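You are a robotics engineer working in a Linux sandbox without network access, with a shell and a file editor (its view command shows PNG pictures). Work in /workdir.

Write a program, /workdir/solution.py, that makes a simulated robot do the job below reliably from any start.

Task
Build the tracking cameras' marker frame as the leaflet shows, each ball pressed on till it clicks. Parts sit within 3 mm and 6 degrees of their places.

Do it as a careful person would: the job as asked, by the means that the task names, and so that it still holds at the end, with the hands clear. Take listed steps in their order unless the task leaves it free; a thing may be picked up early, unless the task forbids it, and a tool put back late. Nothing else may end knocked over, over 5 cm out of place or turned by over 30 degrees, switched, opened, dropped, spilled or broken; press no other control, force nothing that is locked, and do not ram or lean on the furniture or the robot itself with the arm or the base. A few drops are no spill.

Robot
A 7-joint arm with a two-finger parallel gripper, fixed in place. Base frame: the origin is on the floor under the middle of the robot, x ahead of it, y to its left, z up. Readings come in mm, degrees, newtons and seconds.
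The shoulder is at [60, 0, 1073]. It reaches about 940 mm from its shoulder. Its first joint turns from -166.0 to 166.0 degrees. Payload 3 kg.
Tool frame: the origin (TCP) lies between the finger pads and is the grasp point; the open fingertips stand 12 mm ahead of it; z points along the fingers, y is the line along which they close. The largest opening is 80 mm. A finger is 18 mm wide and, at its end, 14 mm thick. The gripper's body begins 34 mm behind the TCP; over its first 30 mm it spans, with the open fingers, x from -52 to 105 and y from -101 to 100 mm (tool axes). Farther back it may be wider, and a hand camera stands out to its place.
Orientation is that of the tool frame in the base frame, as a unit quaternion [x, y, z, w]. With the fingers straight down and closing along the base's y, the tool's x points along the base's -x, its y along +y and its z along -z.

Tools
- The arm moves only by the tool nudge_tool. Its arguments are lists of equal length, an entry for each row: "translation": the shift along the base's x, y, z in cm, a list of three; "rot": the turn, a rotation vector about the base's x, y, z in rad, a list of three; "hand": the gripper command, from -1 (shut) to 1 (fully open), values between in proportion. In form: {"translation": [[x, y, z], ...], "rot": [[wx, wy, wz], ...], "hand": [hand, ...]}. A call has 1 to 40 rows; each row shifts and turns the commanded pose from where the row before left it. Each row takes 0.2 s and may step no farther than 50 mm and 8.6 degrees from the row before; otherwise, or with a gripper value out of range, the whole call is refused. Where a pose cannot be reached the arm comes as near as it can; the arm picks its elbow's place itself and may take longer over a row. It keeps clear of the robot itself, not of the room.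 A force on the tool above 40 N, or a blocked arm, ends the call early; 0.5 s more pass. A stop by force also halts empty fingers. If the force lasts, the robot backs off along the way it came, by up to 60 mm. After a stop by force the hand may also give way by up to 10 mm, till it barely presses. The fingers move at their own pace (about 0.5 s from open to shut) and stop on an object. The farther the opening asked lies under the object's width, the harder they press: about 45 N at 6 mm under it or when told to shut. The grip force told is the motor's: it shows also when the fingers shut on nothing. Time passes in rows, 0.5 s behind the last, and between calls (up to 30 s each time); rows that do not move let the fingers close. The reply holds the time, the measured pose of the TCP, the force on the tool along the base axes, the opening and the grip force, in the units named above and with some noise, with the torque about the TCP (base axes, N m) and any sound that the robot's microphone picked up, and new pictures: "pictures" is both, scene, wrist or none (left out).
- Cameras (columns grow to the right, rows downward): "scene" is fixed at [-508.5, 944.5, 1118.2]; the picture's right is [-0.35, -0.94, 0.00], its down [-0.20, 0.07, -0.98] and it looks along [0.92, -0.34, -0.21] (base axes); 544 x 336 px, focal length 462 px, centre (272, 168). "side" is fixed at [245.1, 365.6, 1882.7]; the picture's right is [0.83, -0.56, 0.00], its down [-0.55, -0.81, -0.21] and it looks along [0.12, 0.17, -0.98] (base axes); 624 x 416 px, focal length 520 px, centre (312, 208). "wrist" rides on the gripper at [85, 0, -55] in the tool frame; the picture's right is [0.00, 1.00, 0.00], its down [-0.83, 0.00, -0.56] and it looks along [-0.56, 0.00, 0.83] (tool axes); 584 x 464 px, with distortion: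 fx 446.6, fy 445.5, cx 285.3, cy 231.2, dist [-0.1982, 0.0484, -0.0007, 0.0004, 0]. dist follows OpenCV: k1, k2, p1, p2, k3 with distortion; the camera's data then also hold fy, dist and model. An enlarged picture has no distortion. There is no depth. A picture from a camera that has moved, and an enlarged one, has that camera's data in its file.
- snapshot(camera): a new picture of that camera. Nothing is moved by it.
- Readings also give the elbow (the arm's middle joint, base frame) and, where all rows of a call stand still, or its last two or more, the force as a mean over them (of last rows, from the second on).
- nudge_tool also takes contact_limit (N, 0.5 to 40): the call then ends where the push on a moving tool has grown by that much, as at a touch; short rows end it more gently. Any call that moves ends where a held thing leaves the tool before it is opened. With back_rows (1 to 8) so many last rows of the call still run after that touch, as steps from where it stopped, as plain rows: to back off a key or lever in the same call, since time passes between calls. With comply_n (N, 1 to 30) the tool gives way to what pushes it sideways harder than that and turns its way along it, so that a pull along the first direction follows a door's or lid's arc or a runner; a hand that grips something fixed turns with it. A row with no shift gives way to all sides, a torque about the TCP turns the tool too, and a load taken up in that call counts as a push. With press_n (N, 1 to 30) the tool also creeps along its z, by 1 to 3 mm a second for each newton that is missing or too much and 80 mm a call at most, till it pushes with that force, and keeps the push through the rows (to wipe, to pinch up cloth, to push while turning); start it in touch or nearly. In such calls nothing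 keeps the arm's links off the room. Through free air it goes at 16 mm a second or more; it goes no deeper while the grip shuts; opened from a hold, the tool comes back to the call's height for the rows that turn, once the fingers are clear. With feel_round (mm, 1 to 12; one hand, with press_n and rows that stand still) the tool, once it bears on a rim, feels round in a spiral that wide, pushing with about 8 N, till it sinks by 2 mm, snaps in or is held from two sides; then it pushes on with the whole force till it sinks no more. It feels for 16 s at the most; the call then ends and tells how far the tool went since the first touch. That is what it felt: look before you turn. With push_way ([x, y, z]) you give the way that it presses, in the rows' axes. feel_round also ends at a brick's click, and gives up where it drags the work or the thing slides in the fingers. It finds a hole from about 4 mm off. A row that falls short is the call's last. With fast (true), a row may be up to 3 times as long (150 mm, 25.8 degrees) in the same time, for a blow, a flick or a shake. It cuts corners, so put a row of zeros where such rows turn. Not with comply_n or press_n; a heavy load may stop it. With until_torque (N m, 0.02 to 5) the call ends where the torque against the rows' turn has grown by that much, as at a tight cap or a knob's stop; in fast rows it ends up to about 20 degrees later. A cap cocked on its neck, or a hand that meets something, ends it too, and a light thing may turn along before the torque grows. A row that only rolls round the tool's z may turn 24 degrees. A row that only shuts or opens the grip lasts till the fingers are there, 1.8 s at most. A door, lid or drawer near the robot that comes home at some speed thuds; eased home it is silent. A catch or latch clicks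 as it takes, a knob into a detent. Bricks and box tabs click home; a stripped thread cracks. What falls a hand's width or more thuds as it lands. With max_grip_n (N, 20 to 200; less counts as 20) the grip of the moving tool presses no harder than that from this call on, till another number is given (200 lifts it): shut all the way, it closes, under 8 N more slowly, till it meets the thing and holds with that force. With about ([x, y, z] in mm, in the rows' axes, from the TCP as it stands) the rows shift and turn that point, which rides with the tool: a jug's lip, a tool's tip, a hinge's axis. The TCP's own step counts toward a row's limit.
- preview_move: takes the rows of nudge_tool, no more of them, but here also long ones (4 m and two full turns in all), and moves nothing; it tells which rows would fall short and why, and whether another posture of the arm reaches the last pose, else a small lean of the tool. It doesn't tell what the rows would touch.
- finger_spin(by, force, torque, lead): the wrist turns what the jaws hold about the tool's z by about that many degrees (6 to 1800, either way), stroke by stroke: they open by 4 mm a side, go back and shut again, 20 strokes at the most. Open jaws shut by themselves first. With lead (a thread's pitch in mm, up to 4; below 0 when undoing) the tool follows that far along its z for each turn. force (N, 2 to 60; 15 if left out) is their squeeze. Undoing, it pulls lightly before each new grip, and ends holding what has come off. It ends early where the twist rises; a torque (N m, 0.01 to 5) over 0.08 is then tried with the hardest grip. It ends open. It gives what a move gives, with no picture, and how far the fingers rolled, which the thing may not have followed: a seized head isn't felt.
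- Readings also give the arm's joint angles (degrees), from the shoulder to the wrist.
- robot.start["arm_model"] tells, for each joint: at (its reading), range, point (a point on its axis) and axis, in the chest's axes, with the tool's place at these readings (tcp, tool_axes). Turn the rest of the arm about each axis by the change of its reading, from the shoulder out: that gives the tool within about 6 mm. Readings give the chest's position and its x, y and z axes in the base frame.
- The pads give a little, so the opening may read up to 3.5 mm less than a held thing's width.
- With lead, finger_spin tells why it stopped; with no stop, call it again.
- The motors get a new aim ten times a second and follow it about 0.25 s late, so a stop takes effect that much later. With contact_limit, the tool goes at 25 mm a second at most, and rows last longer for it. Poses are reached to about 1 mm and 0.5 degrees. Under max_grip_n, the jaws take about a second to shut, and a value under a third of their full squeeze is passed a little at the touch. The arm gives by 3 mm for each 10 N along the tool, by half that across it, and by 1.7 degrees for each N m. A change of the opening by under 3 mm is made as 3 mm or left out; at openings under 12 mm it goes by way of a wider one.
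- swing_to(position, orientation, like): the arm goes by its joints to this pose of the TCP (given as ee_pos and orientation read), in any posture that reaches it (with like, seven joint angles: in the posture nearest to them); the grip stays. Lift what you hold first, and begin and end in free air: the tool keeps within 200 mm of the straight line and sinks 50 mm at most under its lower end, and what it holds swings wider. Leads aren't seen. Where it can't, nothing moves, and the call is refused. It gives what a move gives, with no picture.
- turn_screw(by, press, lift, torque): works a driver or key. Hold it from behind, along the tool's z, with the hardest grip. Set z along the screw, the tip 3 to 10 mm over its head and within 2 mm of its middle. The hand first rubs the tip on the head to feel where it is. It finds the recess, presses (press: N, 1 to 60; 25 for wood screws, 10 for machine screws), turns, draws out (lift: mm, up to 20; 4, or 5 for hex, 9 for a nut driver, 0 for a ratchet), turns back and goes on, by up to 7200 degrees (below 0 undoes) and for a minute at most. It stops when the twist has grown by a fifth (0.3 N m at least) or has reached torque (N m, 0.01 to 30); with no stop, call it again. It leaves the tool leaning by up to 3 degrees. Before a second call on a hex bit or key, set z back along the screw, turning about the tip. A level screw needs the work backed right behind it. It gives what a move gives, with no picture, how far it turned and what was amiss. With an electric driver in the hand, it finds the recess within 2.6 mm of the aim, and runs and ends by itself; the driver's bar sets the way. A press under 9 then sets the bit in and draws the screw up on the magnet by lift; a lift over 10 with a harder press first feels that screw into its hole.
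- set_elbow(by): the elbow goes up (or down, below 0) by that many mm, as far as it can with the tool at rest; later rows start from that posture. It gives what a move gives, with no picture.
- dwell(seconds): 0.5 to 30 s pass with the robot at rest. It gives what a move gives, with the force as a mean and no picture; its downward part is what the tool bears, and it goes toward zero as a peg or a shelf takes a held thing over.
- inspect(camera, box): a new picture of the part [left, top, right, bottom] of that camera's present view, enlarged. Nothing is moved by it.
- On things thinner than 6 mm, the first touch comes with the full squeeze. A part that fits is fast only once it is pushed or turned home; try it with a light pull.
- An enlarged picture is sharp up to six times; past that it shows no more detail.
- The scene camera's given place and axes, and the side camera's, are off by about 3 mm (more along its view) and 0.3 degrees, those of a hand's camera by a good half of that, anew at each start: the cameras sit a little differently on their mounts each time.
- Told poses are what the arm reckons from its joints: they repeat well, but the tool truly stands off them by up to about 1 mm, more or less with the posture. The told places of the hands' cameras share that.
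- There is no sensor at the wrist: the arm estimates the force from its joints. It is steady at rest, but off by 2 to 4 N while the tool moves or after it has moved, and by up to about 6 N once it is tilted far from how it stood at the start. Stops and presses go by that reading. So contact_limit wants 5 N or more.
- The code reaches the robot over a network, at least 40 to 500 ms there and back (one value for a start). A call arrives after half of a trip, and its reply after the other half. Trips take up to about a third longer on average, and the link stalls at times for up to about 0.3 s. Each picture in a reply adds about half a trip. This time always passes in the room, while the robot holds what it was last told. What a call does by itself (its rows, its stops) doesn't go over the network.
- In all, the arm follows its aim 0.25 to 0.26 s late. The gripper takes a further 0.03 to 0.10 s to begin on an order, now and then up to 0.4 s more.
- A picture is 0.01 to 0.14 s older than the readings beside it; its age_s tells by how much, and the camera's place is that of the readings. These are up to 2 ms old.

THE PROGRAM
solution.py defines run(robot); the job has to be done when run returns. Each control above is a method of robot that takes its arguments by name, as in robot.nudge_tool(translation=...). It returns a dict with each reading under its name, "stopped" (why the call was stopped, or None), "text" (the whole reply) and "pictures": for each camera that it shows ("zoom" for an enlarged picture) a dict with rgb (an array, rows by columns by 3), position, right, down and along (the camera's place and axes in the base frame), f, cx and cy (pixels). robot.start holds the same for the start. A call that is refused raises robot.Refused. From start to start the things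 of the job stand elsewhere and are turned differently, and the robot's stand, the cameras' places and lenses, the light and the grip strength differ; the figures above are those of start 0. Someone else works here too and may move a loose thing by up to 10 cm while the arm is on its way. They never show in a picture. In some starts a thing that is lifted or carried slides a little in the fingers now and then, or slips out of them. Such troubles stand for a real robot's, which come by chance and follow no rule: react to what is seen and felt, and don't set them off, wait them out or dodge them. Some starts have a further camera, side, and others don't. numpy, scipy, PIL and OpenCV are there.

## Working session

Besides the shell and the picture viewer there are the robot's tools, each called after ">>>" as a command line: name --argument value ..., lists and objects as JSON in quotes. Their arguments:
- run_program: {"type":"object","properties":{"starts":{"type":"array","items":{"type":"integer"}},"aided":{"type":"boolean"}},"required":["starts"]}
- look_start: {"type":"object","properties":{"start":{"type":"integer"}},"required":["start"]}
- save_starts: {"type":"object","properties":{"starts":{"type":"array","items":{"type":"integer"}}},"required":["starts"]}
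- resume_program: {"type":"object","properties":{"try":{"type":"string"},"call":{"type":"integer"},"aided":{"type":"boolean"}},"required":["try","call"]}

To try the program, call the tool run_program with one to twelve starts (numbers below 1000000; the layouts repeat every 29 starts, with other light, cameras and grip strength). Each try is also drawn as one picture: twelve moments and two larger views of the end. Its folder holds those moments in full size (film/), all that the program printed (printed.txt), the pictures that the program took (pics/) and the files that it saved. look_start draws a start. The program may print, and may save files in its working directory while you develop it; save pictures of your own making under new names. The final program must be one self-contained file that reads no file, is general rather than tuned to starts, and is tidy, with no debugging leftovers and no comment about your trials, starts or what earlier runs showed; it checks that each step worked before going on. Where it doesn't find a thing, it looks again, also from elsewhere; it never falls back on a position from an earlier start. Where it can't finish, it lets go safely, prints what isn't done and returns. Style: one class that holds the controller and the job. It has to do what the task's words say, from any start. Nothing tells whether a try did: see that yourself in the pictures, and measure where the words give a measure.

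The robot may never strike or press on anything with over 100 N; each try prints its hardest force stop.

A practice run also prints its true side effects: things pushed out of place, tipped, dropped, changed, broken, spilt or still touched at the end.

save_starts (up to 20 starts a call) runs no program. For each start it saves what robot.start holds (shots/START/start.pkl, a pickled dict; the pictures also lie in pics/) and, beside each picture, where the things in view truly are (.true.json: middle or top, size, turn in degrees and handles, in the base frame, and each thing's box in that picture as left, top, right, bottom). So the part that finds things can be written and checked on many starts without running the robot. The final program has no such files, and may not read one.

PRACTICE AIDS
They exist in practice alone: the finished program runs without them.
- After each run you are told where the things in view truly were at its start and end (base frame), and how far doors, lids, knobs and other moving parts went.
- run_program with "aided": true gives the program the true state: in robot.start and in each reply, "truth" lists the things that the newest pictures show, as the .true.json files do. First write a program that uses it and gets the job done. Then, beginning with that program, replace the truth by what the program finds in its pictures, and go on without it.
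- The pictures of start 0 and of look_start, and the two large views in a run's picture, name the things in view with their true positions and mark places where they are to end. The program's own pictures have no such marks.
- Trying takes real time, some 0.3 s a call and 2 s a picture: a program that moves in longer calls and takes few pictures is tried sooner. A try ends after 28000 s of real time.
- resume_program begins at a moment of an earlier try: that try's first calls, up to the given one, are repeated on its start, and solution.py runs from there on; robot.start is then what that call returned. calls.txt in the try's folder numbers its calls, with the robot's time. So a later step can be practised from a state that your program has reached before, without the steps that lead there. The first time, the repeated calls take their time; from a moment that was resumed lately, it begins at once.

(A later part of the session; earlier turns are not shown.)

```bash
cd /workdir; sed -n 1,390p src/f_job.py
```

```text
class FrameBuilder:
    """Finds the parts with the hand camera, plans each move round them and builds the frame."""

    def __init__(self, robot):
        self.robot = robot
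        start = robot.start
        self.model, self.chest = start["arm_model"], np.array(start["chest position"])
        self.shoulder = self.chest + self.model["point"][0]
        self.held = self.grip = None
        self.parts, self.built, self.astray, self.snapped = {}, set(), set(), set()
        self.read(start)
        self.tool = self.aim = tool_poses(np.array([self.model["at"]]), self.model, self.chest)[0]
        self.lens = np.linalg.inv(self.tool) @ camera_pose(start["pictures"]["wrist"])
        self.bearing = self.bearing_of(self.tool[:3, 3])
        self.opening = 80.0
        self.mount = np.eye(4)
        self.white = self.table = self.ground = None
        self.surveys = 0
        self.surveyed = self.calibrated = self.sited = False

    # Moving

    def read(self, reply):
        self.reply = reply
        self.tool = make_pose(reply["ee_pos"], Rotation.from_quat(reply["orientation"]).as_rotvec(degrees=True))
        self.joints = np.array(reply["joint angles"])
        self.width = reply["grip_width"]
        if "snap" in str(reply.get("heard")):
            self.snapped.add(self.held)

    def bearing_of(self, point):
        x, y = (point - self.shoulder)[:2]
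        return np.degrees(np.arctan2(y, x))

    def follow(self, way, **options):
        """Moves through some poses, a row for each, and tells whether nothing ended the move early."""
        legs = list(zip([self.aim, *way], way))
        self.read(self.robot.nudge_tool(
            translation=[((b - a)[:3, 3] / 10).tolist() for a, b in legs],
            rot=[np.radians(turn_between(a, b)).tolist() for a, b in legs],
            hand=[self.opening / 40 - 1] * len(legs), pictures="none", **options))
        arrived = not self.reply["stopped"] and "out of reach" not in self.reply["text"]
        self.aim = way[-1] if arrived else self.tool
        self.check_hold()
        return arrived

    def move(self, target, step=40.0, **options):
        return self.follow(between(self.aim, target, step), **options)

    def rise(self, height, step=40.0):
        return self.move(shifted(self.aim, height * UP), step)

    def set_opening(self, opening):
        if opening != self.opening:
            self.opening = opening
            self.read(self.robot.nudge_tool(translation=[[0, 0, 0]] * 3, rot=[[0, 0, 0]] * 3,
                                            hand=[opening / 40 - 1] * 3, pictures="none"))

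    def check_hold(self):
        if self.held and self.width < KINDS[kind_of(self.held)].width - 7:
            name, self.held = self.held, None
            del self.parts[name]
            self.astray.add(name)
            raise RuntimeError(f"the {name} has left the fingers")

    def bodies(self, tools):
        """The frames and boxes of the hand and of what it holds."""
        hand = [(tools, hand_boxes(self.width))]
        return hand + [(tools @ self.grip, BOUNDS[self.held][None])] if self.held else hand

    def are_free(self, tools):
        """At which of these poses the hand and what it holds stay well clear of everything."""
        free = np.ones(len(tools), bool)
        for body in self.bodies(tools) if self.table is not None else ():
            free &= lowest(*body) > self.table + CLEARANCE - 2
            for name, points in clouds_of(self.parts, self.held).items():
                free &= gaps(*body, points) > MARGINS.get(name, 3) + 8
        return free

    def joint_way(self, joints, count):
        return tool_poses(np.linspace(self.joints, joints, count), self.model, self.chest)

    def travel(self, target):
        """Swings to a pose by the lowest free way, rising before and sinking after as needed."""
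        for _ in range(12):
            ends = np.array([shifted(target, lift * UP) for lift in
                             np.arange(0, max(self.aim[2, 3] - target[2, 3], 0) + 70, 22)])
            for end, joints, strain in zip(ends, *postures(ends, self.shoulder)):
                if np.isfinite(strain) and self.are_free(self.joint_way(joints, 40)).all():
                    if not (self.swing(end, joints) and (end[2, 3] == target[2, 3] or self.move(target))):
                        raise RuntimeError("the hand was stopped on its way")
                    return
            if not self.rise(25):
                self.move(shifted(self.aim, -30 * heading(self.bearing_of(self.aim[:3, 3]))))
        raise RuntimeError("there is no free way for the hand")

    def swing(self, target, joints):
        """Goes by the joints, or along the same way in rows where that is refused; tells whether it arrived."""
        try:
            self.read(self.robot.swing_to(position=target[:3, 3].tolist(), like=joints.tolist(),
                                          orientation=Rotation.from_matrix(target[:3, :3]).as_quat().tolist()))
        except self.robot.Refused:
            return self.follow_corners([*self.joint_way(joints, 20)[1:-1], target], 40)
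        self.aim = self.tool if self.reply["stopped"] else target
        self.check_hold()
        return not self.reply["stopped"]

    def follow_corners(self, corners, step):
        way = [pose for a, b in zip([self.aim, *corners], corners) for pose in between(a, b, step)]
        return all(self.follow(way[k:k + 40]) for k in range(0, len(way), 40))

    def carry(self, target):
        """Takes the held part to a pose of the tool: gently, low, and round things rather than over them."""
        joints, strain = postures(target, self.shoulder)
        shift = (target - self.aim)[:3, 3]
        line = self.joint_way(joints[0], int(max(np.linalg.norm(shift) / 14, np.abs(joints - self.joints).max() / 7)) + 3)
        line[0], line[-1] = self.aim, target
        line[:, :3, 3] = np.linspace(self.aim[:3, 3], target[:3, 3], len(line))
        line[:, 2, 3] += self.table + CLEARANCE - np.min([lowest(*body) for body in self.bodies(line)], 0)
        bow = np.outer(np.sin(np.linspace(0, np.pi, len(line))), np.cross(UP, shift))
        cost, way = min((self.route(line, bow * bulge) for bulge in (0, -0.15, 0.15, -0.3, 0.3, -0.5, 0.5)),
                        key=lambda route: route[0])
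        for end, pose in ((0, self.aim), (-1, target)):
            way[end, 2, 3] = max(way[end, 2, 3], pose[2, 3])
        if np.isfinite(cost + strain[0]):
            self.follow_corners(way, 18)
        self.travel(target)

    def route(self, line, detour):
        """The cost and the poses of a way beside a line, raised where something stands in it."""
        way, rises, blocked = line.copy(), np.zeros(len(line)), np.ones(len(line), bool)
        way[:, :3, 3] += detour
        while blocked.any() and rises.max() < 220:
            blocked[blocked] = ~self.are_free(way[blocked])
            rises[blocked] += 12
            way[blocked, 2, 3] += 12
        way[:, 2, 3] += maximum_filter1d(rises, 3) - rises
        room = lookup(self.ground, (way @ self.grip)[:, :3, 3])
        steps = np.linalg.norm(np.gradient(way[:, :2, 3], axis=0), axis=1)
        cost = steps @ (1 + rises / 20 + 3 * np.maximum(1 - room / 90, 0) ** 2)
        return cost if not blocked.any() and np.isfinite(postures(way, self.shoulder)[1]).all() else np.inf, way

    def sink(self, distance, give, step=1.2):
        """Lowers the tool by a distance, or till it lags so far behind its aim; tells how far it went."""
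        top, lag = self.tool[2, 3], self.tool[2, 3] - self.aim[2, 3]
        while top - self.tool[2, 3] < distance and self.tool[2, 3] - self.aim[2, 3] - lag < give:
            if not self.rise(-step):
                break
        return top - self.tool[2, 3]

    def unload(self):
        self.rise(max(self.tool[2, 3] - self.aim[2, 3] - 0.5, 0.0), step=4)

    # Seeing

    def snap(self):
        picture = self.robot.snapshot(camera="wrist")["pictures"]["wrist"]
        self.tool = camera_pose(picture) @ np.linalg.inv(self.lens)
        if self.held:
            self.parts[self.held] = self.tool @ self.grip
        return picture, self.tool, self.width

    def look(self):
        return make_view(*self.snap(), self.white, self.mount)

    def others(self, name):
        return {other: pose for other, pose in self.parts.items() if other != name}

    def match(self, name, pose, view, reach):
        """A part's pose near the expected one, and the share of its outline that the view bears out."""
        turn = play_of(name, pose)
        for span in (reach, 7) if reach > 12 else (reach,):
            pose = search(name, pose, [view], self.others(name), span, turn)
        return fit(name, pose, [view], self.others(name), (3, 3, 0.3, 0, 0, turn), span / 3)[:2]

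    def locate(self, name, views):
        """Measures a part from near: its height from all the views, its place from the last."""
        others, turn = self.others(name), 0 if is_round(name) else 1
        views, reaches = (views[-1:], (3, 10, 30)) if is_lying(self.parts[name]) else (views, (3, 10))
        pose, support = max((self.match(name, self.parts[name], views[-1], reach)
                             for reach in (reaches if len(views) == 1 else reaches[:1])), key=lambda found: found[1])
        if len(views) > 1:
            pose = fit(name, pose, [views[0], views[-1]], others, (2, 2, 2, 0, 0, turn), 1.2)[0]
            pose, support, _ = fit(name, pose, views[-1:], others, (0.3, 0.3, 0, 0, 0, 0.3 * turn), 1.0)
        if support < 0.4 or abs((pose - self.parts[name])[2, 3]) > 3.5:
            self.astray.add(name)
            raise RuntimeError(f"the {name} is not where it was")
        self.parts[name] = pose

    def best_match(self, name, poses, views, fallen=False):
        """Of some likely poses of a part, the one that the views bear out best, or None."""
        best, best_score, others = None, 0.0, self.others(name)
        for pose in poses:
            sizes = [outline_size(view, name, pose, others) for view in views]
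            pose, support = self.match(name, pose, views[np.argmax(sizes)], 9)
            if max(sizes) < 8 or name in POST_LENGTH and not shows_colour(views[np.argmax(sizes)], name, pose):
                continue
            score = support - 0.45
            if fallen:
                turn = play_of(name, pose)
                pose, support, _ = fit(name, pose, views, others, (2, 2, 1 + turn, 0, 2 * turn, turn), 3)
                score = (support - 0.45) * sum(outline_size(view, name, pose, others) for view in views)
            middle = middle_of(name, pose)[None]
            if score > best_score and all(gaps(other[None], BOUNDS[n][None], middle)[0] for n, other in others.items()):
                best, best_score = pose, score
        return best

    def usual_poses(self, name, views, classes):
        poses = [] if name in BALLS else guesses(name, resting(name, self.table), views, classes)
        if is_round(name) and "holder" in self.parts:
            holder = self.parts["holder"]
            poses = [pose for pose in poses if gaps(holder[None], BOUNDS["holder"][None], pose[None, :3, 3])[0] > 5]
            poses += [holder @ make_pose(slot) for slot in HOLDER_SLOTS[kind_of(name)]]
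        return poses

    def find_fallen(self, name, views, classes):
        """Looks for a part in all the ways that it may have come to rest."""
        seats = [self.parts[base] @ SEATS[name] for base in {BASES[name]} & self.parts.keys()]
        if name in BALLS:
            pose = find_ball(views, self.table, self.ground, self.others(name))
            return self.best_match(name, seats, views) if pose is None else pose
        poses = self.usual_poses(name, views, classes)
        if name in POST_LENGTH:
            seats += poses + guesses(name, resting(name, self.table + HOLDER_HEIGHT), views, classes)
            poses = guesses(name, resting(name, self.table, LYING[name]), views, classes)
        return self.best_match(name, seats + [lean for flat in poses for lean in leanings(name, flat)], views, True)

    def find(self, name, known, views, classes):
        """A part's pose: where it was, else where such parts stand, else wherever it may have fallen."""
        astray = name in self.astray and name in BASES
        pose = self.find_fallen(name, views, classes) if astray else None
        if pose is None and name in known:
            pose = self.best_match(name, [known[name]], views)
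        if pose is None and not astray:
            pose = self.best_match(name, self.usual_poses(name, views, classes), views)
        if pose is None and not astray and name in BASES:
            self.astray.add(name)
            pose = self.find_fallen(name, views, classes)
        return pose

    def make_out_ball(self, name, views):
        """A ball's pose from near views. One on its side may roll on, so it is followed from view to view."""
        known, others = self.parts[name], self.others(name)
        spot = middle_of(name, known) * FLAT + floor_under(name, known) * UP
        standing = search(name, search(name, make_pose(spot), views, others, 24, 0), views, others, 6, 0)
        found = [(0.0, standing)] + [(0.0, level(spot, yaw) @ resting(name, 0, tilt))
                                     for tilt, yaw in lattice(BALL_TILTS, range(0, 360, 40))]
        for view, reach in zip(views[-2:], (40, 12)):
            matches = [self.match(name, pose, view, reach if is_lying(pose) else 3) for _, pose in found]
            found = sorted(((score + support - 4 * misprint(view, name, pose), pose)
                            for (score, _), (pose, support) in zip(found, matches)), key=lambda item: -item[0])[:6]
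        return found[0][1] if found[0][0] > 0.7 else None

    def examine(self, name):
        """Looks closely, from two sides and from above, at how a part lies that has gone astray."""
        self.set_opening(80.0)
        views = self.look_round(middle_of(name, self.parts[name]), 200, (10, 10, 33))
        if len(views) < 2:
            raise RuntimeError(f"the {name} is out of reach")
        pose = (self.make_out_ball(name, views) if name in BALLS
                else self.find_fallen(name, views, [classify(view.image) for view in views]))
        if pose is None:
            del self.parts[name]
            raise RuntimeError(f"the {name} cannot be made out")
        self.parts[name] = pose
        self.astray.discard(name)

    def survey(self):
        """Looks over the table from high up, from other places each time, and finds all the parts."""
        radius, tilt = ((520, 12), (560, 18), (470, 8))[self.surveys % 3]
        self.surveys += 1
        self.set_opening(80.0)
        bearings = np.linspace(max(self.bearing - 75, -95), min(self.bearing + 75, 95), 8)
        if self.bearing_of(self.tool[:3, 3]) > bearings.mean():
            bearings = bearings[::-1]
        shots = []
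        for bearing in bearings:
            self.travel(hand_pose(self.shoulder + radius * heading(bearing) + 225 * UP, bearing + 180, tilt))
            shots.append(self.snap())
        self.white = table_colour([shot[0] for shot in shots])
        self.interpret([make_view(*shot, self.white, self.mount) for shot in shots])

    def interpret(self, views):
        if not self.calibrated:
            self.table = find_table_height(views)
        leaflet = find_leaflet(views, self.table)
        if leaflet is not None:
            self.parts["leaflet"] = leaflet
        elif "leaflet" not in self.parts:
            raise RuntimeError("the leaflet is not in sight")
        views = [without(view, corners_of("leaflet", self.parts["leaflet"]), 3) for view in views]
        classes = [classify(view.image) for view in views]
        known, self.parts = self.parts, {"leaflet": self.parts["leaflet"]}
        for name in sorted(("holder", "block", *BASES), key=lambda name: name in BALLS and name in self.astray):
            if name in self.built and BASES[name] in self.parts:
                pose = self.parts[BASES[name]] @ SEATS[name]
            else:
                pose = self.find(name, known, views, classes)
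            if pose is not None:
                self.parts[name] = pose
        missing = [name for name in MODELS if name not in self.parts]
        if missing:
            raise RuntimeError("not in sight: " + ", ".join(missing))
        self.ground = find_ground(views, self.table, self.parts)
        self.surveyed, self.sited = True, False

    def look_round(self, spot, distance, tilts):
        """Views of a spot, one for each tilt of the hand, from sides as far apart as can be reached."""
        views, seen = [], []
        inward = -heading(self.bearing_of(spot))
        for tilt in tilts:
            tools = np.array([hand_pose((0, 0, 0), yaw, tilt) for yaw in range(0, 360, 15)])
            tools[:, :3, 3] = spot - (tools @ self.lens @ [0, 0, distance, 1])[:, :3]
            tools = np.concatenate([shifted(tools, pull * inward) for pull in (0, 30, 60)])
            pulls = np.repeat([0, 1, 2], len(tools) // 3)
            apart = [sum(np.linalg.norm(turn_between(tool, other)) ** 0.5 for other in seen) for tool in tools]
            merits = np.where((postures(tools, self.shoulder)[1] < 1.2) & self.are_free(tools), apart - 4 * pulls, -np.inf)
            if np.isfinite(merits.max()):
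                seen.append(tools[np.argmax(merits)])
                self.travel(seen[-1])
                views.append(self.look())
        return views

    def calibrate(self):
        """Finds the camera's true place on the hand, and the table's height, from views round the block."""
        views = self.look_round(middle_of("block", self.parts["block"]), 250, (30, 0) * 3)
        self.locate("block", views[-1:])
        pose, support, mount = fit("block", self.parts["block"], views, self.others("block"), (5, 5, 8, 0, 0, 3),
                                   reach=6, camera_slack=(1, 1, 1, 0.1, 0.1, 0.1))
        if len(views) < 3 or support < 0.3:
            raise RuntimeError("the views of the block disagree")
        self.parts = {name: shifted(part, (pose[2, 3] - self.table) * UP) for name, part in self.parts.items()}
        self.parts["block"], self.table, self.mount = pose, pose[2, 3], self.mount @ mount
        self.calibrated, self.surveyed = True, False

    # Planning

    def is_loose(self, name):
        return name in BASES and name not in self.built

    def rooms(self, frames, boxes, clouds):
        """For each thing and each way (a row of frames), the room that the boxes leave beyond its margin."""
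        return {name: gaps(frames.reshape(-1, 4, 4), boxes, points).reshape(frames.shape[:2]).min(1)
                - MARGINS.get(name, 3) for name, points in clouds.items()}

    def crowding(self, frames, boxes, clouds):
        cost = np.zeros(len(frames))
        for name, room in self.rooms(frames, boxes, clouds).items():
            cost += np.where(room < 0, BLOCKED if self.is_loose(name) else np.inf, 0.6 * np.maximum(1 - room / 18, 0) ** 2)
        return cost

    def effort(self, ways, opening, clouds, swivels=SWIVELS):
        """The cost of each way (a row of tool poses) for the arm and the hand."""
        boxes, tools = hand_boxes(opening), ways.reshape(-1, 4, 4)
        joints, strain = postures(tools, self.shoulder, swivels)
        strain[lowest(tools, boxes) < self.table + 0.5] = np.inf
        cost = strain.reshape(ways.shape[:2]).max(1)
        cost[(np.abs(np.diff(joints.reshape(*ways.shape[:2], 7), axis=1)) > 90).any((1, 2))] = np.inf
        possible = np.isfinite(cost)
        cost[possible] += self.crowding(ways[possible], boxes, clouds)
        wrists = (tools @ levels(-joints[:, 4:] * UP, 0)).reshape(ways.shape)
        possible = np.isfinite(cost)
        cost[possible] += self.crowding(wrists[possible], WRIST_LINK, clouds)
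        return cost

    def efforts(self, name, poses, grips, clouds):
        ways = (poses[:, None] @ grips).reshape(-1, 1, 4, 4)
        return self.effort(ways, opening_for(name, poses[0]), clouds).reshape(len(poses), -1)

    def plan(self, name, parts, goals, goal_costs, anyhow=False):
        """The cheapest way to take a part and to set it down at one of the goals."""
        clouds, starts = clouds_of(parts, name), spun(name, parts[name])
        grips, costs = grips_of(name, parts[name], anyhow)
        takes = self.efforts(name, starts, grips, clouds)
        best = np.argsort(costs + takes.min(0))[:40]
        grips, costs, takes = grips[best], costs[best], takes[:, best]
        puts = self.efforts(name, goals, grips, clouds) + goal_costs[:, None]
        costs = costs + takes.min(0) + puts.min(0)
        best = np.argmin(costs)
        return Plan(costs[best], grips[best], np.array([starts[takes[:, best].argmin()], goals[puts[:, best].argmin()]]))

    def plan_fitting(self, name, parts):
        goals = spun(name, parts[BASES[name]] @ SEATS[name])
        outward = (goals[0] - parts["block"])[:3, 3] * FLAT
        against_arm = np.maximum(goals[:, :3, 0] @ outward / (np.linalg.norm(outward) + 10) - 0.4, 0)
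        crowding = self.crowding(goals[:1, None], BOUNDS[name][None], clouds_of(parts, name, BASES[name]))
        return self.plan(name, parts, goals, crowding + 4 * against_arm * is_round(name))
```

```bash
cd /workdir; sed -n 390,770p src/f_job.py
```

```text
    def outlook(self, site):
        """The cost of building the frame with the block at a site."""
        parts, cost = {**self.parts, "block": site}, 0.0
        for name, base in BASES.items():
            step = self.plan_fitting(name, parts).cost
            if np.isinf(step) and name in ARM_LENGTH:
                step = BLOCKED + self.plan_drag(name, parts).cost
            cost += min(step, 4 * BLOCKED)
            parts[name] = parts[base] @ SEATS[name]
        return cost

    def places(self, name, reach, spacing, turns, outline):
        """Level poses round a part at which an outline lies on the table, with their costs."""
        pose = self.parts[name]
        steps = np.arange(-reach, reach + 1, spacing)
        moves = lattice(steps, steps, turns)
        poses = levels(moves + [*pose[:2, 3], yaw_of(pose)], self.table)
        points = place_all(poses, outline)
        room = lookup(self.ground, points).min(1)
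        radii = np.linalg.norm((points - self.shoulder) * FLAT, axis=2)
        costs = (np.linalg.norm(moves[:, :2], axis=1) / 300 + np.abs(moves[:, 2]) / 240
                 + 3 * np.maximum(1 - room / 30, 0) ** 2 + (np.maximum(radii.max(1) - 720, 0) / 70) ** 2
                 + (np.maximum(380 - radii.min(1), 0) / 50) ** 2)
        best = np.argsort(np.where(room > 3, costs, np.inf))[:min((room > 3).sum(), 1500)]
        return poses[best], costs[best]

    def glance(self, sites):
        """A quick guess at the cost of building the frame at each site."""
        frame, gone, costs = completed({"block": np.eye(4)}), ["block"], np.zeros(len(sites))
        for name in ARM_LENGTH:
            gone.append(name)
            clouds = clouds_of(self.parts, *gone)
            costs += self.efforts(name, sites @ frame[name], grips_of(name)[0][[5, 7]], clouds).min(1)
            costs += self.crowding(sites[:, None] @ frame[name], BOUNDS[name][None], clouds)
        for name in POST_LENGTH:
            apart = np.linalg.norm((sites @ frame[name] - self.parts["holder"])[:, :2, 3], axis=1)
            costs += 2 * np.maximum(1 - apart / 220, 0)
        return costs

    def plan_slides(self, sites):
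        """For each site, the cheapest way to slide the block there."""
        block, clouds = self.parts["block"], clouds_of(self.parts, "block")
        ways = np.array([slide_way(block, site, 9) for site in sites])
        grips, costs = grips_of("block")
        costs = costs + np.stack([self.effort(ways @ grip, opening_for("block", block), clouds, SWIVELS[:1]) for grip in grips], 1)
        costs += 1 + self.crowding(ways[:, 1:], BOUNDS["block"][None], clouds)[:, None]
        room = lookup(self.ground, place_all(ways[:, 1:], footprint("block")))
        costs += 2 * BLOCKED * (room < 2).mean(2).max(1)[:, None]
        costs[np.abs(sites - block)[:, :2].max((1, 2)) < 1e-3] = 0
        return [Plan(cost.min(), grips[cost.argmin()], way) for cost, way in zip(costs, ways)]

    def plan_site(self):
        """The slide that brings the block to where the frame is built most easily."""
        frame = completed({"block": np.eye(4)})
        outline = np.vstack([place(frame[name], footprint(name)) for name in ("block", *ARM_LENGTH)])
        sites, costs = self.places("block", 300, 20, np.arange(-180, 180, 15), outline)
        glances = self.glance(sites)
        best = np.argsort(costs + glances)[:300]
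        slides = [slide._replace(cost=slide.cost + cost) for slide, cost in zip(self.plan_slides(sites[best]), costs[best])]
        shortlist = np.argsort([slide.cost for slide in slides] + glances[best])[:10]
        return min((slides[k]._replace(cost=slides[k].cost + self.outlook(slides[k].way[-1])) for k in shortlist),
                   key=lambda plan: plan.cost)

    def plan_parking(self, name, needed, lying=False):
        """How to set a part down, standing or lying, well away from the needed points and from all else."""
        rest, clouds = resting(name, 0, LYING[name] if lying else 0), clouds_of(self.parts, name)
        corners, righting = corners_of(name, rest), is_lying(self.parts[name]) and not lying
        spots, costs = self.places(name, 240, 20, np.arange(-180, 180, 20) if play_of(name, rest) else [0],
                                   place(rest, CLOUDS[name]) if lying else footprint(name))
        padded = np.array([corners.min(0), corners.max(0)]) + np.outer((-1, 1), FLAT) * (25 if is_round(name) else 12)
        costs += self.crowding(spots[:, None], padded[None], {**clouds, "needed": needed})
        best = np.argsort(costs)[:600 if lying else 60]
        spots, costs = spots[best] @ rest, costs[best]
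        if righting:
            tops = np.array([self.parts["holder"] @ make_pose(spot) for spot in HOLDER_SPOTS])
            crowding = self.crowding(tops[:, None], BOUNDS[name][None], clouds_of(self.parts, name, "holder"))
            spots, costs = np.concatenate([spots, tops]), np.concatenate([costs, crowding + (name not in BALLS)])
        costs += self.efforts(name, spots, grips_of(name, rest)[0][:2 if lying else None], clouds).min(1).clip(0, BLOCKED)
        best = np.argsort(costs)[:len(costs) if righting else 40 if lying else 8]
        goals = np.array([spun(name, spot) for spot in spots[best]])
        return self.plan(name, self.parts, goals.reshape(-1, 4, 4), np.repeat(costs[best], goals.shape[1]), not righting)

    def plan_drag(self, name, parts):
        """How to draw an arm nearer, or a lying post along its axis, with the shut fingers on its back."""
        pose, clouds = parts[name], clouds_of(parts, name)
        outward = (middle_of(name, pose) - self.shoulder) * FLAT
        bearing = self.bearing_of(middle_of(name, pose))
        if name in ARM_LENGTH:
            swerves = np.linspace(-60, 60, 5)
            shifts = -np.clip(np.linalg.norm(outward) - 760, 40, 80) * heading(bearing + swerves)
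            costs = (swerves / 50) ** 2
        else:
            shifts = np.outer((-45, 45, -80, 80, -120, 120), heading(yaw_of(pose)))
            costs = np.linalg.norm(shifts, axis=1) / 100
        ways = np.array([[shifted(pose, shift * t) for t in np.linspace(0, 1, 4)] for shift in shifts])
        costs += self.crowding(ways[:, 1:], BOUNDS[name][None] + [[4], [-4]], clouds)
        costs += 2 * BLOCKED * (lookup(self.ground, place_all(ways[:, -1], CLOUDS[name])) < 2).mean(1)
        if is_lying(pose):
            costs += self.efforts(name, ways[:, -1], grips_of(name, pose, True)[0], clouds).min(1).clip(0, BLOCKED)
        grips, grip_costs = presses_of(name, pose, bearing)
        costs = costs[:, None] + grip_costs + [self.effort(way @ grips[:, None], 0, clouds) for way in ways]
        way, grip = np.unravel_index(np.argmin(costs), costs.shape)
        return Plan(costs.min(), grips[grip], ways[way])

    def blockers(self, name, plan, opening):
        clouds = clouds_of(self.parts, name)
        hand = self.rooms((plan.way @ plan.grip)[None], hand_boxes(opening), clouds)
        part = self.rooms(plan.way[None, 1:], BOUNDS[name][None], clouds)
        return [other for other in clouds if self.is_loose(other) and min(hand[other], part[other]) < 0]

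    # Handling

    def approach(self, name, plan, opening):
        """Brings the hand over a part and measures the part; gives the view."""
        self.parts[name] = plan.way[0]
        self.set_opening(opening)
        self.travel(shifted(plan.way[0] @ plan.grip, 80 * UP))
        view = self.look()
        self.locate(name, [view])
        return view

    def take(self, name, plan):
        first = self.approach(name, plan, opening_for(name, plan.way[0]))
        if not self.move(self.parts[name] @ plan.grip, step=8, contact_limit=9):
            raise RuntimeError(f"the fingers did not get down to the {name}")
        self.locate(name, [first, self.look()])
        miss = (self.parts[name] @ plan.grip - self.tool)[:3, 3]
        if np.linalg.norm(miss) > 0.6:
            self.move(shifted(self.aim, miss))
        grip = np.linalg.inv(self.tool) @ self.parts[name]
        self.set_opening(0.0)
        if not -3.5 < self.width - KINDS[kind_of(name)].width < (9 if is_lying(self.parts[name]) else 3.5):
            raise RuntimeError(f"the fingers did not close on the {name}")
        self.held, self.grip = name, grip

    def lift(self):
        if not (self.rise(22, step=5) and self.rise(15)):
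            raise RuntimeError(f"the {self.held} did not come up")

    def release(self):
        name, self.held = self.held, None
        self.parts[name] = self.tool @ self.grip
        self.set_opening(opening_for(name, self.parts[name]))
        self.rise(20, step=8)
        self.rise(55)

    def measure_grip(self, view):
        """Measures how the held part lies between the fingers, where it may have slid down or tipped."""
        name, others, kind = self.held, self.others(self.held), KINDS[kind_of(self.held)]
        expected = self.tool @ self.grip
        if outline_size(view, name, expected, others) < 25:
            return
        pivot = make_pose(self.tool[:3, 3]) @ shifted(expected, -expected[:3, 3])
        pose, support, _ = fit(name, expected, [view], others, kind.firm, 1.5, pivot)
        trusted = abs((np.linalg.inv(expected) @ pose)[0, 3]) < 2
        merit = (support - 0.4) * outline_size(view, name, pose, others) * (1.12 if trusted else 1)
        for slide, roll, pitch in kind.slips if support < 0.93 or not trusted else ():
            start = pivot @ make_pose(-slide * UP, (roll, pitch, 0)) @ np.linalg.inv(pivot) @ expected
            slid, share, _ = fit(name, start, [view], others, kind.loose, 2.5, pivot)
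            rival = (share - 0.4) * outline_size(view, name, slid, others) * (1 - np.hypot(roll, pitch) / 200)
            if rival > merit:
                pose, merit = slid, rival
        if merit <= 0:
            raise RuntimeError(f"the {name} cannot be seen between the fingers")
        self.parts[name], self.grip = pose, np.linalg.inv(self.tool) @ pose

    def steer(self, goal):
        """Moves so that the held part comes to a pose."""
        if not self.move(goal @ np.linalg.inv(self.tool @ self.grip) @ self.aim, step=15):
            raise RuntimeError(f"the {self.held} was stopped on its way")

    def trim(self, goal):
        """The arm settles in small jerks, so it is rocked a little till the held part rests on its aim."""
        for count in range(14):
            spot = (self.tool @ self.grip)[:3, 3]
            miss = goal[:3, 3] - spot
            if np.linalg.norm(miss * (1, 1, 0.2)) < 0.22:
                break
            gain = 1.0 if np.linalg.norm(miss * FLAT) > 0.8 else np.array([0.4, 0.4, 1.0])
            self.move(make_pose(spot + gain * miss, 0.1 * heading(137 * count)) @ shifted(self.aim, -spot), step=6)

    def height_over(self, goal):
        return (self.tool @ self.grip - goal)[2, 3]

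    def insert(self, name, plan):
        """Lines the held part up by sight and feels it into its seat, trying beside the aim after a miss."""
        base, depth = BASES[name], KINDS[kind_of(name)].depth
        seat = np.linalg.inv(self.parts[base]) @ plan.way[-1]
        self.carry(shifted(plan.way[-1], (depth + 55) * UP) @ np.linalg.inv(self.grip))
        views = []

        def aim():
            views.append(self.look())
            self.measure_grip(views[-1])
            self.locate(base, views)
            return self.parts[base] @ seat

        for gap in (25, 10):
            self.steer(shifted(aim(), (depth + gap) * UP))
        for offset in OFFSETS:
            goal = aim() @ make_pose((*offset, 0))
            self.trim(shifted(goal, (depth + 2) * UP))
            if self.sink(6, give=1.6) > 4 and self.press_home(goal):
                self.unload()
                return self.release()
            self.unload()
            self.rise(max(depth + 10 - self.height_over(goal), 0), step=6)
        raise RuntimeError(f"the {name} does not go into the {base}")

    def press_home(self, goal):
        if self.held not in BALLS:
            self.sink(self.height_over(goal) + 3, give=2.5, step=2)
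            return self.height_over(goal) < 3
        self.snapped.discard(self.held)
        for _ in range(16):
            if self.held in self.snapped or self.reply["contact_force"][2] > 30 or not self.rise(-1.2):
                break
        return self.held in self.snapped

    def is_seated(self, name):
        seat = self.parts[BASES[name]] @ SEATS[name]
        return np.linalg.norm(middle_of(name, self.parts[name]) - middle_of(name, seat)) < 3

    def confirm(self, name):
        """Makes sure by sight that a part that was let go sits in its seat."""
        self.locate(name, [self.look()])
        if not self.is_seated(name):
            self.astray.add(name)
            raise RuntimeError(f"the {name} has not stayed in its seat")
        self.parts[name] = self.parts[BASES[name]] @ SEATS[name]
        self.built.add(name)

    def set_down(self, spot):
        self.carry(shifted(spot, 30 * UP) @ np.linalg.inv(self.grip))
        self.measure_grip(self.look())
        self.steer(shifted(spot, 6 * UP))
        self.sink(12, give=1.2)
        self.unload()
        if is_lying(spot):
            self.astray.add(self.held)
        self.release()

    def slide_block(self, plan):
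        self.take("block", plan)
        way = slide_way(self.parts["block"], plan.way[-1], 40)
        arrived = self.follow(way @ np.linalg.inv(way[0]) @ self.aim, contact_limit=25)
        self.release()
        self.locate("block", [self.look()])
        miss = corners_of("block", self.parts["block"]) - corners_of("block", way[-1])
        self.sited = arrived and np.abs(miss).max() < 6

    def drag(self, name, plan):
        self.approach(name, plan, 0.0)
        if not self.move(shifted(self.parts[name] @ plan.grip, 5 * UP), step=8, contact_limit=9):
            raise RuntimeError(f"the fingers did not get down to the {name}")
        self.sink(12, give=1.8)
        self.move(shifted(self.aim, (plan.way[-1] - plan.way[0])[:3, 3]), step=4, contact_limit=15)
        self.rise(60)
        self.set_opening(80.0)
        self.parts[name] = shifted(self.parts[name], 0.7 * (plan.way[-1] - plan.way[0])[:3, 3])
        self.astray |= {name} & POST_LENGTH.keys()
        self.surveyed = False

    # The job

    def needed_for(self, name, plan):
        """Points that a plan, and the frame that is to come, need free."""
        site = plan.way[-1] if name == "block" else self.parts["block"]
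        return np.vstack([swept(plan.way @ plan.grip, hand_boxes(opening_for(name, plan.way[0]))), swept(plan.way, BOUNDS[name][None]),
                          *clouds_of(completed({"block": site})).values()])

    def move_aside(self, name, needed):
        """Parks a part out of the way: standing if that can be done, else as it lies. Failing that, drags it."""
        if name in self.astray:
            self.examine(name)
        for lying in (False, True)[:1 + is_lying(self.parts[name])]:
            plan = self.plan_parking(name, needed, lying)
            if np.isfinite(plan.cost) and not self.blockers(name, plan, opening_for(name, plan.way[0])):
                self.take(name, plan)
                self.lift()
                return self.set_down(plan.way[-1])
        if name in ARM_LENGTH or name in POST_LENGTH and lying:
            plan = self.plan_drag(name, self.parts)
            if np.isfinite(plan.cost) and not self.blockers(name, plan, 0):
                return self.drag(name, plan)
        raise RuntimeError(f"the {name} cannot be reached")

    def make_way(self, name, plan):
        """Moves aside a loose part that is in a plan's way; tells whether there was one."""
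        blockers = self.blockers(name, plan, opening_for(name, plan.way[0]))
        if blockers:
            self.move_aside(blockers[0], self.needed_for(name, plan))
        return bool(blockers)

    def site_block(self):
        plan = self.plan_site()
        if np.isinf(plan.cost):
            raise RuntimeError("there is no place for the frame")
        if np.allclose(plan.way[0], plan.way[-1], atol=1e-3):
            self.sited = True
        elif not self.make_way("block", plan):
            self.slide_block(plan)

    def advance(self, name):
        """Fits a part, or first stands it up, or brings nearer what could not be taken, or clears the way."""
        frame, parts = completed({"block": self.parts["block"]}), dict(self.parts)
        if name in self.astray:
            self.examine(name)
            parts[name] = self.parts[name]
            if self.is_seated(name) and (name not in BALLS or name in self.snapped):
                return self.confirm(name)
        for part in self.left_to_do()[:2 if name == "red arm" else 1]:
            if is_lying(parts[part]) or np.isinf(self.plan_fitting(part, parts).cost):
                return self.move_aside(part, np.vstack([*clouds_of(frame).values()]))
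            parts[part] = frame[part]
        plan = self.plan_fitting(name, self.parts)
        if not self.make_way(name, plan):
            self.take(name, plan)
            self.lift()
            self.insert(name, plan)
            self.confirm(name)

    def back_off(self):
        """Sets down what the hand holds and lifts the open hand clear."""
        if self.held in BASES:
            self.astray.add(self.held)
            try:
                self.unload()
                self.lift()
                self.parts[self.held] = self.tool @ self.grip
                around = place(self.parts["block"], lattice(range(-100, 201, 20), range(-100, 201, 20), [10]))
                plan = self.plan_parking(self.held, around, is_lying(self.parts[self.held]))
                self.set_down(plan.way[-1])
            except RuntimeError as trouble:
                print(f"Setback: {trouble}.")
        if self.held in BASES:
            self.sink(250, give=2.5, step=2)
            self.unload()
        if self.held:
            self.release()
        elif self.tool[2, 3] < self.shoulder[2] - 50:
            self.set_opening(min(max(self.opening, self.width + 15), 80.0))
            self.rise(60)

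    def left_to_do(self):
        return [name for name in BASES if name not in self.built]

    def build(self):
        setbacks = 0
        for _ in range(80):
            try:
                if not self.surveyed:
                    self.survey()
                elif not self.calibrated:
                    self.calibrate()
                elif not (self.sited or self.built):
                    self.site_block()
                elif self.left_to_do():
                    self.advance(self.left_to_do()[0])
                else:
                    break
            except RuntimeError as trouble:
                print(f"Setback: {trouble}.")
                self.surveyed, setbacks = False, setbacks + 1
                self.back_off()
                if setbacks > 11:
                    break
        if self.tool[2, 3] < self.shoulder[2]:
            self.rise(80)
        print("Not fitted: " + ", ".join(self.left_to_do()) + "." if self.left_to_do() else "The frame is built.")


def run(robot):
    FrameBuilder(robot).build()
```

```bash
cd /workdir; cat src/b_vision.py; cat dev/hook.py dev/sum.sh
```

```text
def level_frame(name, pose):
    return level(middle_of(name, pose), yaw_of(pose))


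def floor_under(name, pose):
    return min(place(pose, piece.points)[:, 2].min() for piece in MODELS[name])


def resting(name, height, tilt=0.0):
    """A part's pose as it stands, or lies tilted, on a surface at a height."""
    pose = make_pose(turn=(0, tilt, 0))
    return shifted(pose, (height - floor_under(name, pose)) * UP - middle_of(name, pose) * FLAT * (tilt > 0))


def project(view, points, camera=None):
    """The pixels and depths of points."""
    camera = view.camera if camera is None else camera
    local = (points - camera[:3, 3]) @ camera[:3, :3]
    depth = np.maximum(local[..., 2], 1.0)
    return local[..., :2] / depth[..., None] * view.focal + view.centre, depth


def sample(image, pixels):
    pixels = pixels.astype(np.float32)
    return cv2.remap(image, pixels[..., 0], pixels[..., 1], cv2.INTER_LINEAR)


def entry(piece, pose, eye, points, margin):
    """How far beyond each point its line of sight enters the piece; inf where it misses."""
    inverse = np.linalg.inv(pose)
    eye, points = place(inverse, eye), place(inverse, points)
    rate = unit(points - eye) @ piece.planes[:, :3].T
    crossing = (margin - piece.planes[:, 3] - points @ piece.planes[:, :3].T) / np.where(rate == 0, 1e-9, rate)
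    enter = np.where(rate < 0, crossing, -np.inf).max(1)
    leave = np.where(rate >= 0, crossing, np.inf).min(1)
    return np.where(enter < leave, enter, np.inf)


def outline(view, piece, pose):
    """Evenly spaced points of a piece's silhouette, with their outward normals in the picture."""
    pixels, depth = project(view, place(pose, piece.points))
    if depth.min() < 20:
        return np.zeros((0, 3)), np.zeros((0, 2))
    hull = cv2.convexHull(pixels.astype(np.float32), returnPoints=False).ravel()
    hull = np.append(hull, hull[0])
    sides = np.diff(pixels[hull], axis=0)
    lengths = np.linalg.norm(sides, axis=1) + 1e-9
    ends = np.cumsum(lengths)
    stops = np.arange(0.5, ends[-1], max(2.5, 1.2 * view.focal / depth.mean()))
    side = np.searchsorted(ends, stops)
    back = ((ends[side] - stops) / lengths[side])[:, None]
    points = piece.points[hull[side]] * back + piece.points[hull[side + 1]] * (1 - back)
    normals = sides[side, ::-1] * [1, -1] / lengths[side, None]
    return points, normals * np.sign(dot(normals, pixels[hull[side]] - pixels.mean(0)))


def contours(view, name, pose, others):
    """The edges of a part that a view should show: (tone, points in the part, normals)."""
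    eye = view.camera[:3, 3]
    found = []
    for piece in MODELS[name]:
        tone = piece.tone or ("grey" if is_lying(pose) else None)
        if tone is None or (piece.planes is None and pose[:3, 2] @ unit(eye - pose[:3, 3]) < 0.3):
            continue
        points, normals = outline(view, piece, pose)
        if not len(points):
            continue
        spots = place(pose, points)
        keep = sample(view.valid, project(view, spots)[0][None])[0] > 0.99
        if not keep.any():
            continue
        for other, other_pose in {**others, name: pose}.items():
            if np.linalg.norm(middle_of(other, other_pose) - spots.mean(0)) > 260:
                continue
            for cover in MODELS[other]:
                if cover.planes is None or cover is piece or (other == name and piece.planes is None):
                    continue
                beyond = entry(cover, other_pose, eye, spots, 0.8)
                keep &= np.isinf(beyond) if cover.tone == tone != "dark" else beyond > -3
        if keep.any():
            found.append((tone, points[keep], normals[keep]))
    return found


def outline_size(view, name, pose, others):
    return sum(len(points) for _, points, _ in contours(view, name, pose, others))


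def contrast(tone, step):
    """How well a colour step from outside to inside suits a tone; any step suits grey."""
    return 0.7 * np.linalg.norm(step, axis=-1) if tone == "grey" else step @ np.array(TONES[tone])


def find_edges(view, tone, spots, normals, reach):
    """The strongest fall of a tone along each normal: its offset in pixels and its height."""
    pixels, depth = project(view, spots)
    span = int(np.clip(reach * view.focal / depth.mean(), 2.5, 40) * 2)
    steps = np.arange(-span - 3, span + 4) / 2
    lines = pixels[:, None] + steps[None, :, None] * normals[:, None]
    across = normals[:, None, ::-1] * [1, -1]
    profile = sum(sample(view.image, lines + k * across) for k in (-1.5, 0, 1.5)) / 3
    fall = contrast(tone, profile[:, :-4] - profile[:, 4:])
    best = np.argmax(fall[:, 1:-1], axis=1) + 1
    before, peak, after = (fall[np.arange(len(fall)), best + k] for k in (-1, 0, 1))
    fine = np.clip((after - before) / (2 * np.maximum(2 * peak - before - after, 1e-6)), -0.5, 0.5)
    return steps[best + 2] + fine / 2, np.where(peak >= np.maximum(before, after), peak, 0.0)


def search(name, pose, views, others, reach, turn):
    """The level shift and turn of a part that lays its outline best on the pictures' edges."""
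    step = reach / 7
    moves = lattice(np.arange(-7, 8) * step, np.arange(-7, 8) * step, np.linspace(-turn, turn, 7 if turn else 1))
    middle = middle_of(name, pose)
    score = -1e-3 * np.linalg.norm(moves, axis=1)
    for view in views:
        scale = view.focal / project(view, middle)[1]
        blur = max(0.6 * step * scale, 0.7)
        image = cv2.GaussianBlur(view.image, (0, 0), blur)
        for tone, points, normals in contours(view, name, pose, others):
            spots = place(pose, points)
            swing = np.cross(UP, spots - middle) * np.radians(moves[:, 2])[:, None, None]
            pixels = project(view, spots + swing + (moves * FLAT)[:, None])[0]
            fall = contrast(tone, sample(image, pixels - blur * normals) - sample(image, pixels + blur * normals))
            score += (np.tanh(fall / 0.12) * sample(view.valid, pixels)).sum(1)
    move = moves[np.argmax(score)]
    return level(middle + move * FLAT, move[2]) @ shifted(pose, -middle)


def fit(name, pose, views, others, slack, reach=2.0, pivot=None, camera_slack=(0,) * 6):
    """Fits a part's outline to the edges in the views.

    slack tells how far the pose may be off along and about the axes of the pivot (if none is
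    given, level ones in the part's middle), camera_slack the same for the camera's mount. Gives
    the pose, the share of the outline that the pictures bear out, and the mount's correction.
    """
    spread = np.array([*slack, *camera_slack], float)
    free = np.flatnonzero(spread)
    pivot = level_frame(name, pose) if pivot is None else pivot
    on_pivot = np.linalg.inv(pivot) @ pose

    def state(x):
        x = x * spread
        return pivot @ make_pose(x[:3], x[3:6]) @ on_pivot, make_pose(x[6:9], x[9:])

    def misses(x):
        part, mount = state(x)
        return np.concatenate([(dot(project(view, place(part, points), view.camera @ mount)[0], normals)[:, 0]
                                - seen) * size for view, points, normals, seen, size in matches])

    x = np.zeros(12)
    for span in (reach, 0.6 * reach, 1.0, 0.7):
        part, mount = state(x)
        matches, heights, grain = [], [], []
        for view in views:
            moved = view._replace(camera=view.camera @ mount)
            for tone, points, normals in contours(moved, name, part, others):
                pixels, depth = project(moved, place(part, points))
                offset, height = find_edges(moved, tone, place(part, points), normals, span)
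                matches.append((view, points, normals, dot(pixels, normals)[:, 0] + offset, depth / view.focal))
                heights.append(height)
                grain.append(np.maximum(0.5 * depth / view.focal, 0.15))
        if sum(map(len, heights)) < 8:
            return pose, 0.0, np.eye(4)
        heights, grain = np.concatenate(heights), np.concatenate(grain)
        trust = np.clip((heights - 0.02) / 0.06, 0, 1)
        for width in np.array([1.0, 0.5, 0.3, 0.2, 0.2]) * span:
            miss = misses(x)
            weight = trust / (1 + (miss / np.maximum(width, grain)) ** 2) ** 2 / (2 * grain) ** 2
            slopes = np.stack([(misses(x + 1e-3 * np.eye(12)[k]) - miss) / 1e-3 for k in free], 1)
            x[free] -= np.linalg.solve(slopes.T * weight @ slopes + np.eye(len(free)),
                                       slopes.T @ (weight * miss) + x[free])
    part, mount = state(x)
    return part, float(np.mean((np.abs(misses(x)) < 2.5 * grain) & (heights > 0.03))), mount


def undistorted(picture):
    """A picture as a pinhole camera would take it: image, valid pixels, focal length, centre."""
    image = picture["rgb"].astype(np.float32)
    valid = np.zeros(image.shape[:2], np.float32)
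    valid[3:-3, 3:-3] = 1
    focal, centre = picture["f"], np.array([picture["cx"], picture["cy"]])
    if "dist" in picture:
        lens = np.array([[focal, 0, centre[0]], [0, picture["fy"], centre[1]], [0, 0, 1]])
        centre = centre + [40, 25]
        pinhole = np.array([[focal, 0, centre[0]], [0, focal, centre[1]], [0, 0, 1]])
        size = (image.shape[1] + 80, image.shape[0] + 50)
        maps = cv2.initUndistortRectifyMap(lens, np.array(picture["dist"], float), None, pinhole, size, cv2.CV_32FC1)
        image = cv2.remap(image, *maps, cv2.INTER_CUBIC, borderMode=cv2.BORDER_REPLICATE)
        valid = cv2.remap(valid, *maps, cv2.INTER_NEAREST)
    return image, valid, focal, centre


def without(view, points, margin):
    """The view with the hull of some points, and a margin round it, left out."""
    pixels, depth = project(view, points)
    hull = cv2.convexHull(np.clip(pixels, -8000, 8000).astype(np.int32))
    valid = cv2.fillConvexPoly(view.valid.copy(), hull, 0)
    width = int(np.clip(2 * margin * view.focal / np.median(depth), 1, 200))
    return view._replace(valid=cv2.polylines(valid, [hull], True, 0, width))


def camera_pose(picture):
    pose = make_pose(picture["position"])
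    axes = np.column_stack([picture["right"], picture["down"], picture["along"]])
    pose[:3, :3] = Rotation.from_matrix(axes).as_matrix()
    return pose


def table_colour(pictures):
    pixels = np.vstack([picture["rgb"][:330:4, ::4].reshape(-1, 3) for picture in pictures]).astype(np.float32)
    return np.median(pixels[pixels.sum(1) >= np.percentile(pixels.sum(1), 70)], 0)


def make_view(picture, tool, opening, white, mount):
    """A wrist picture, balanced so that the table is white, with the fingers left out."""
    image, valid, focal, centre = undistorted(picture)
    view = View(cv2.GaussianBlur(image / white, (0, 0), 0.6), valid, camera_pose(picture) @ mount, focal, centre)
    for side in (1, -1):
        view = without(view, place(tool, (FINGER + [0, opening / 2, 0]) * [1, side, 1]), 2.5)
    return view



import pickle as _pk, time as _tm, traceback as _tb
np.set_printoptions(precision=2, suppress=True, linewidth=200)
_LOG = []
FORCE = set()
def _rv(P): return Rotation.from_matrix(P[:3, :3]).as_rotvec(degrees=True)
def _hook(name, before=None, after=None):
    inner = getattr(FrameBuilder, name)
    def outer(self, *a, **k):
        t0 = _tm.process_time(); memo = before(self, *a, **k) if before else None
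        r = inner(self, *a, **k)
        if after: after(self, r, memo, _tm.process_time() - t0, *a, **k)
        return r
    setattr(FrameBuilder, name, outer)
_OUT = open('trace.txt', 'w'); _print = print
def print(*a): _print(*a); _print(*a, file=_OUT, flush=True)
def _say(self, *a): _print(f"[{self.reply.get('time', 0):.0f} p{len(_LOG)}]", *a, file=_OUT, flush=True)
_fit = fit; _last = {}
def fit(*a, **k):
    r = _fit(*a, **k); _last['support'] = r[1]; _last['n'] = _last.get('n', 0) + 1; return r
_snap = FrameBuilder.snap
def _snap2(self):
    real = self.robot
    class R:
        def snapshot(_, **k):
            r = real.snapshot(**k); _last['truth'] = r.get('truth'); return r
    self.robot = R()
    try: r = _snap(self)
    finally: self.robot = real
    _LOG.append(dict(picture={k: v for k, v in r[0].items() if k != 'rgb'}, tool=r[1], width=r[2], parts=dict(self.parts), held=self.held, grip=self.grip, mount=self.mount, white=self.white, table=self.table, truth=_last['truth'], notes=[], built=set(self.built)))
    return r
FrameBuilder.snap = _snap2
def _loc(self, r, memo, dt, name, views):
    e = np.linalg.inv(memo) @ self.parts[name]; _LOG[-1]['notes'].append(('locate', name, self.parts[name], len(views)))
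    _say(self, '   loc', name, len(views), 'd', e[:3, 3], f"{yaw_of(e):.2f} sup {_last['support']:.2f} z {self.parts[name][2, 3] - self.table:.2f}")
_hook('locate', lambda s, n, v: s.parts[n], _loc)
def _gr(self, r, memo, dt, view):
    e = np.linalg.inv(memo[0]) @ self.grip; _LOG[-1]['notes'].append(('grip', self.held, self.parts[self.held], 1))
    _say(self, '   grip', self.held, 'd', e[:3, 3], _rv(e), f"tcp", np.linalg.inv(self.grip)[:3, 3], 'LOOSE' * bool(abs(e[2, 3]) > 1))
_hook('measure_grip', lambda s, v: (s.grip, _last['n']), _gr)
def _st(self, r, memo, dt, goal):
    _last['steer'] = (np.linalg.inv(goal) @ self.tool @ self.grip)
_hook('trim', None, _st)
def _sk(self, r, memo, dt, distance, give, step=1.2):
    e = _last.pop('steer', None)
    _say(self, f'   sink {r:.1f}/{distance:.1f} lag {self.tool[2, 3] - self.aim[2, 3]:.1f}', 'F', self.reply['contact_force'], 'drift', (self.tool - memo)[:2, 3], *(() if e is None else ('from', e[:3, 3], _rv(e))))
_hook('sink', lambda s, *a, **k: s.tool, _sk)
_hook('press_home', None, lambda s, r, m, dt, goal: _say(s, '   home', r, f'over {s.height_over(goal):.1f}', s.reply['contact_force'], s.reply.get('heard')))
def _pl(tag):
    def f(self, r, memo, dt, *a, **k):
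        _say(self, tag, a[:1], a[2:], f'cost {r.cost:.1f} cpu {dt:.1f} grip', r.grip[:3, 3], f'tilt {np.degrees(np.arcsin(r.grip[2, 0])):.0f}', r.way[0][:2, 3], f'{yaw_of(r.way[0]):.0f} ->', r.way[-1][:2, 3], f'{yaw_of(r.way[-1]):.0f}')
    return f
_hook('plan_site', None, _pl('SITE')); _hook('plan_parking', None, _pl('PARK'))
_hook('approach', lambda s, n, p, o: _pl('TAKE')(s, p, 0, 0, n))
_hook('take', None, lambda s, r, m, dt, n, p: _say(s, '   width', s.width, 'F', s.reply['contact_force'], 'q', s.joints.round().astype(int)))
_hook('drag', lambda s, n, p: _say(s, 'DRAG', n))
_hook('set_down', None, lambda s, r, m, dt, spot: _say(s, 'SET', spot[:3, 3], is_lying(spot)))
def _iv(self, r, memo, dt, views):
    _say(self, f'SURVEY cpu {dt:.1f} table {self.table:.1f}', ' '.join(f"{n[0] + n.split()[-1][0]}{p[0, 3]:.0f},{p[1, 3]:.0f},{p[2, 3] - self.table:.0f}" for n, p in self.parts.items() if n not in self.built))
    _last.setdefault('worlds', []).append((self.table, dict(self.parts), tuple(self.ground), dict(self.robot.start, pictures={'wrist': {k: v for k, v in self.robot.start['pictures']['wrist'].items() if k != 'rgb'}})))
_hook('interpret', None, _iv)
_hook('calibrate', None, lambda s, r, m, dt: _say(s, f"CALIB table {s.table:.2f} sup {_last['support']:.2f} mount", s.mount[:3, 3], _rv(s.mount)))
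_hook('swing', None, lambda s, r, m, dt, t, j: (not r or np.abs(s.joints - j).max() > 15) and _say(s, '   swing', r, t[:3, 3], j.round(), s.joints.round()))
def _fc(self, r, memo, dt, corners, step):
    z = [(c @ self.grip)[2, 3] - self.table for c in corners] if self.held else [0]
    _say(self, '   rows', r, len(corners), f'z {np.median(z):.0f}/{max(z):.0f}', 'dq', (self.joints - postures(corners[-1], self.shoulder)[0][0]).round())
_hook('follow_corners', None, _fc)
def _tru(name): return sorted({(tuple(t['centre']), t['yaw'], t.get('tilt')) for t in _last['truth'] or () if t['name'] == ('marker ball' if name in BALLS else name)})
def _ex(self, r, memo, dt, name):
    p = self.parts[name]; _LOG[-1]['notes'].append(('examine', name, p, 3))
    _say(self, 'EXAM', name, middle_of(name, p), f'yaw {yaw_of(p):.0f} tilt {np.degrees(np.arccos(min(p[2, 2], 1))):.0f} cpu {dt:.0f} TRUE', min(_tru(name) or [((0, 0, 0),)], key=lambda t: np.linalg.norm(t[0] - p[:3, 3])))
_hook('examine', None, _ex)
_rng = np.random.default_rng()
_follow = FrameBuilder.follow
def _follow2(self, way, **k):
    names = [f.name for f in _tb.extract_stack()]
    if self.held in FORCE and 'carry' in names and 'insert' in names and len(way) > 8:
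        FORCE.discard(self.held); n = int(_rng.uniform(0.15, 0.95) * len(way)); way = way[:n + 2]
        legs = list(zip([self.aim, *way], way))
        self.read(self.robot.nudge_tool(translation=[((b - a)[:3, 3] / 10).tolist() for a, b in legs], rot=[np.radians(turn_between(a, b)).tolist() for a, b in legs], hand=[-1] * (len(legs) - 3) + [0.1] * 3, pictures='none'))
        self.opening = 50; self.set_opening(0.0); self.aim = self.tool; _say(self, 'FORCED'); self.check_hold()
    return _follow(self, way, **k)
FrameBuilder.follow = _follow2
_hook('follow', None, lambda s, r, m, dt, w, **k: (not r or s.reply.get('heard') not in (None, 'snap')) and _say(s, '   STOP', s.reply['stopped'], s.reply.get('heard'), s.reply['contact_force'], (s.tool - w[-1])[:3, 3], [l for l in s.reply['text'].split('\n') if 'reach' in l]))
def _ch(self):
    if self.held and self.width < KINDS[kind_of(self.held)].width - 7:
        _say(self, 'DROP', self.held, 'at', (self.tool @ self.grip)[:3, 3], 'from', _last.get('took'), [l for l in self.reply['text'].split('\n') if l.split(':')[0] not in self.robot.start and 'joints allow' not in l], [f.name for f in _tb.extract_stack()[-7:-2] if f.name != 'outer'])
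        _last['drop'] = self.held
_hook('check_hold', _ch)
_hook('lift', lambda s: _last.update(took=(s.tool[:3, 3].round(), s.reply['time'])))
def run(robot):
    try: FrameBuilder(robot).build()
    except Exception: print(_tb.format_exc())
    _pk.dump(dict(log=_LOG, worlds=_last.get('worlds')), open('log.pkl', 'wb'))
    print('cpu', round(_tm.process_time()))
#!/bin/bash
for d in /workdir/runs/$1_start*; do echo "== ${d##*/} sinks: $(grep -o 'sink [0-9.-]*/6' $d/trace.txt | sed 's/sink //;s/\/6//' | tr '\n' ' ')"; grep "Setback\|LOOSE\|STOP\|DROP\|EXAM\|DRAG\|SET\|Error\|fitted\|built" $d/trace.txt | cut -c1-${2:-170} | head -${3:-30}; done
```

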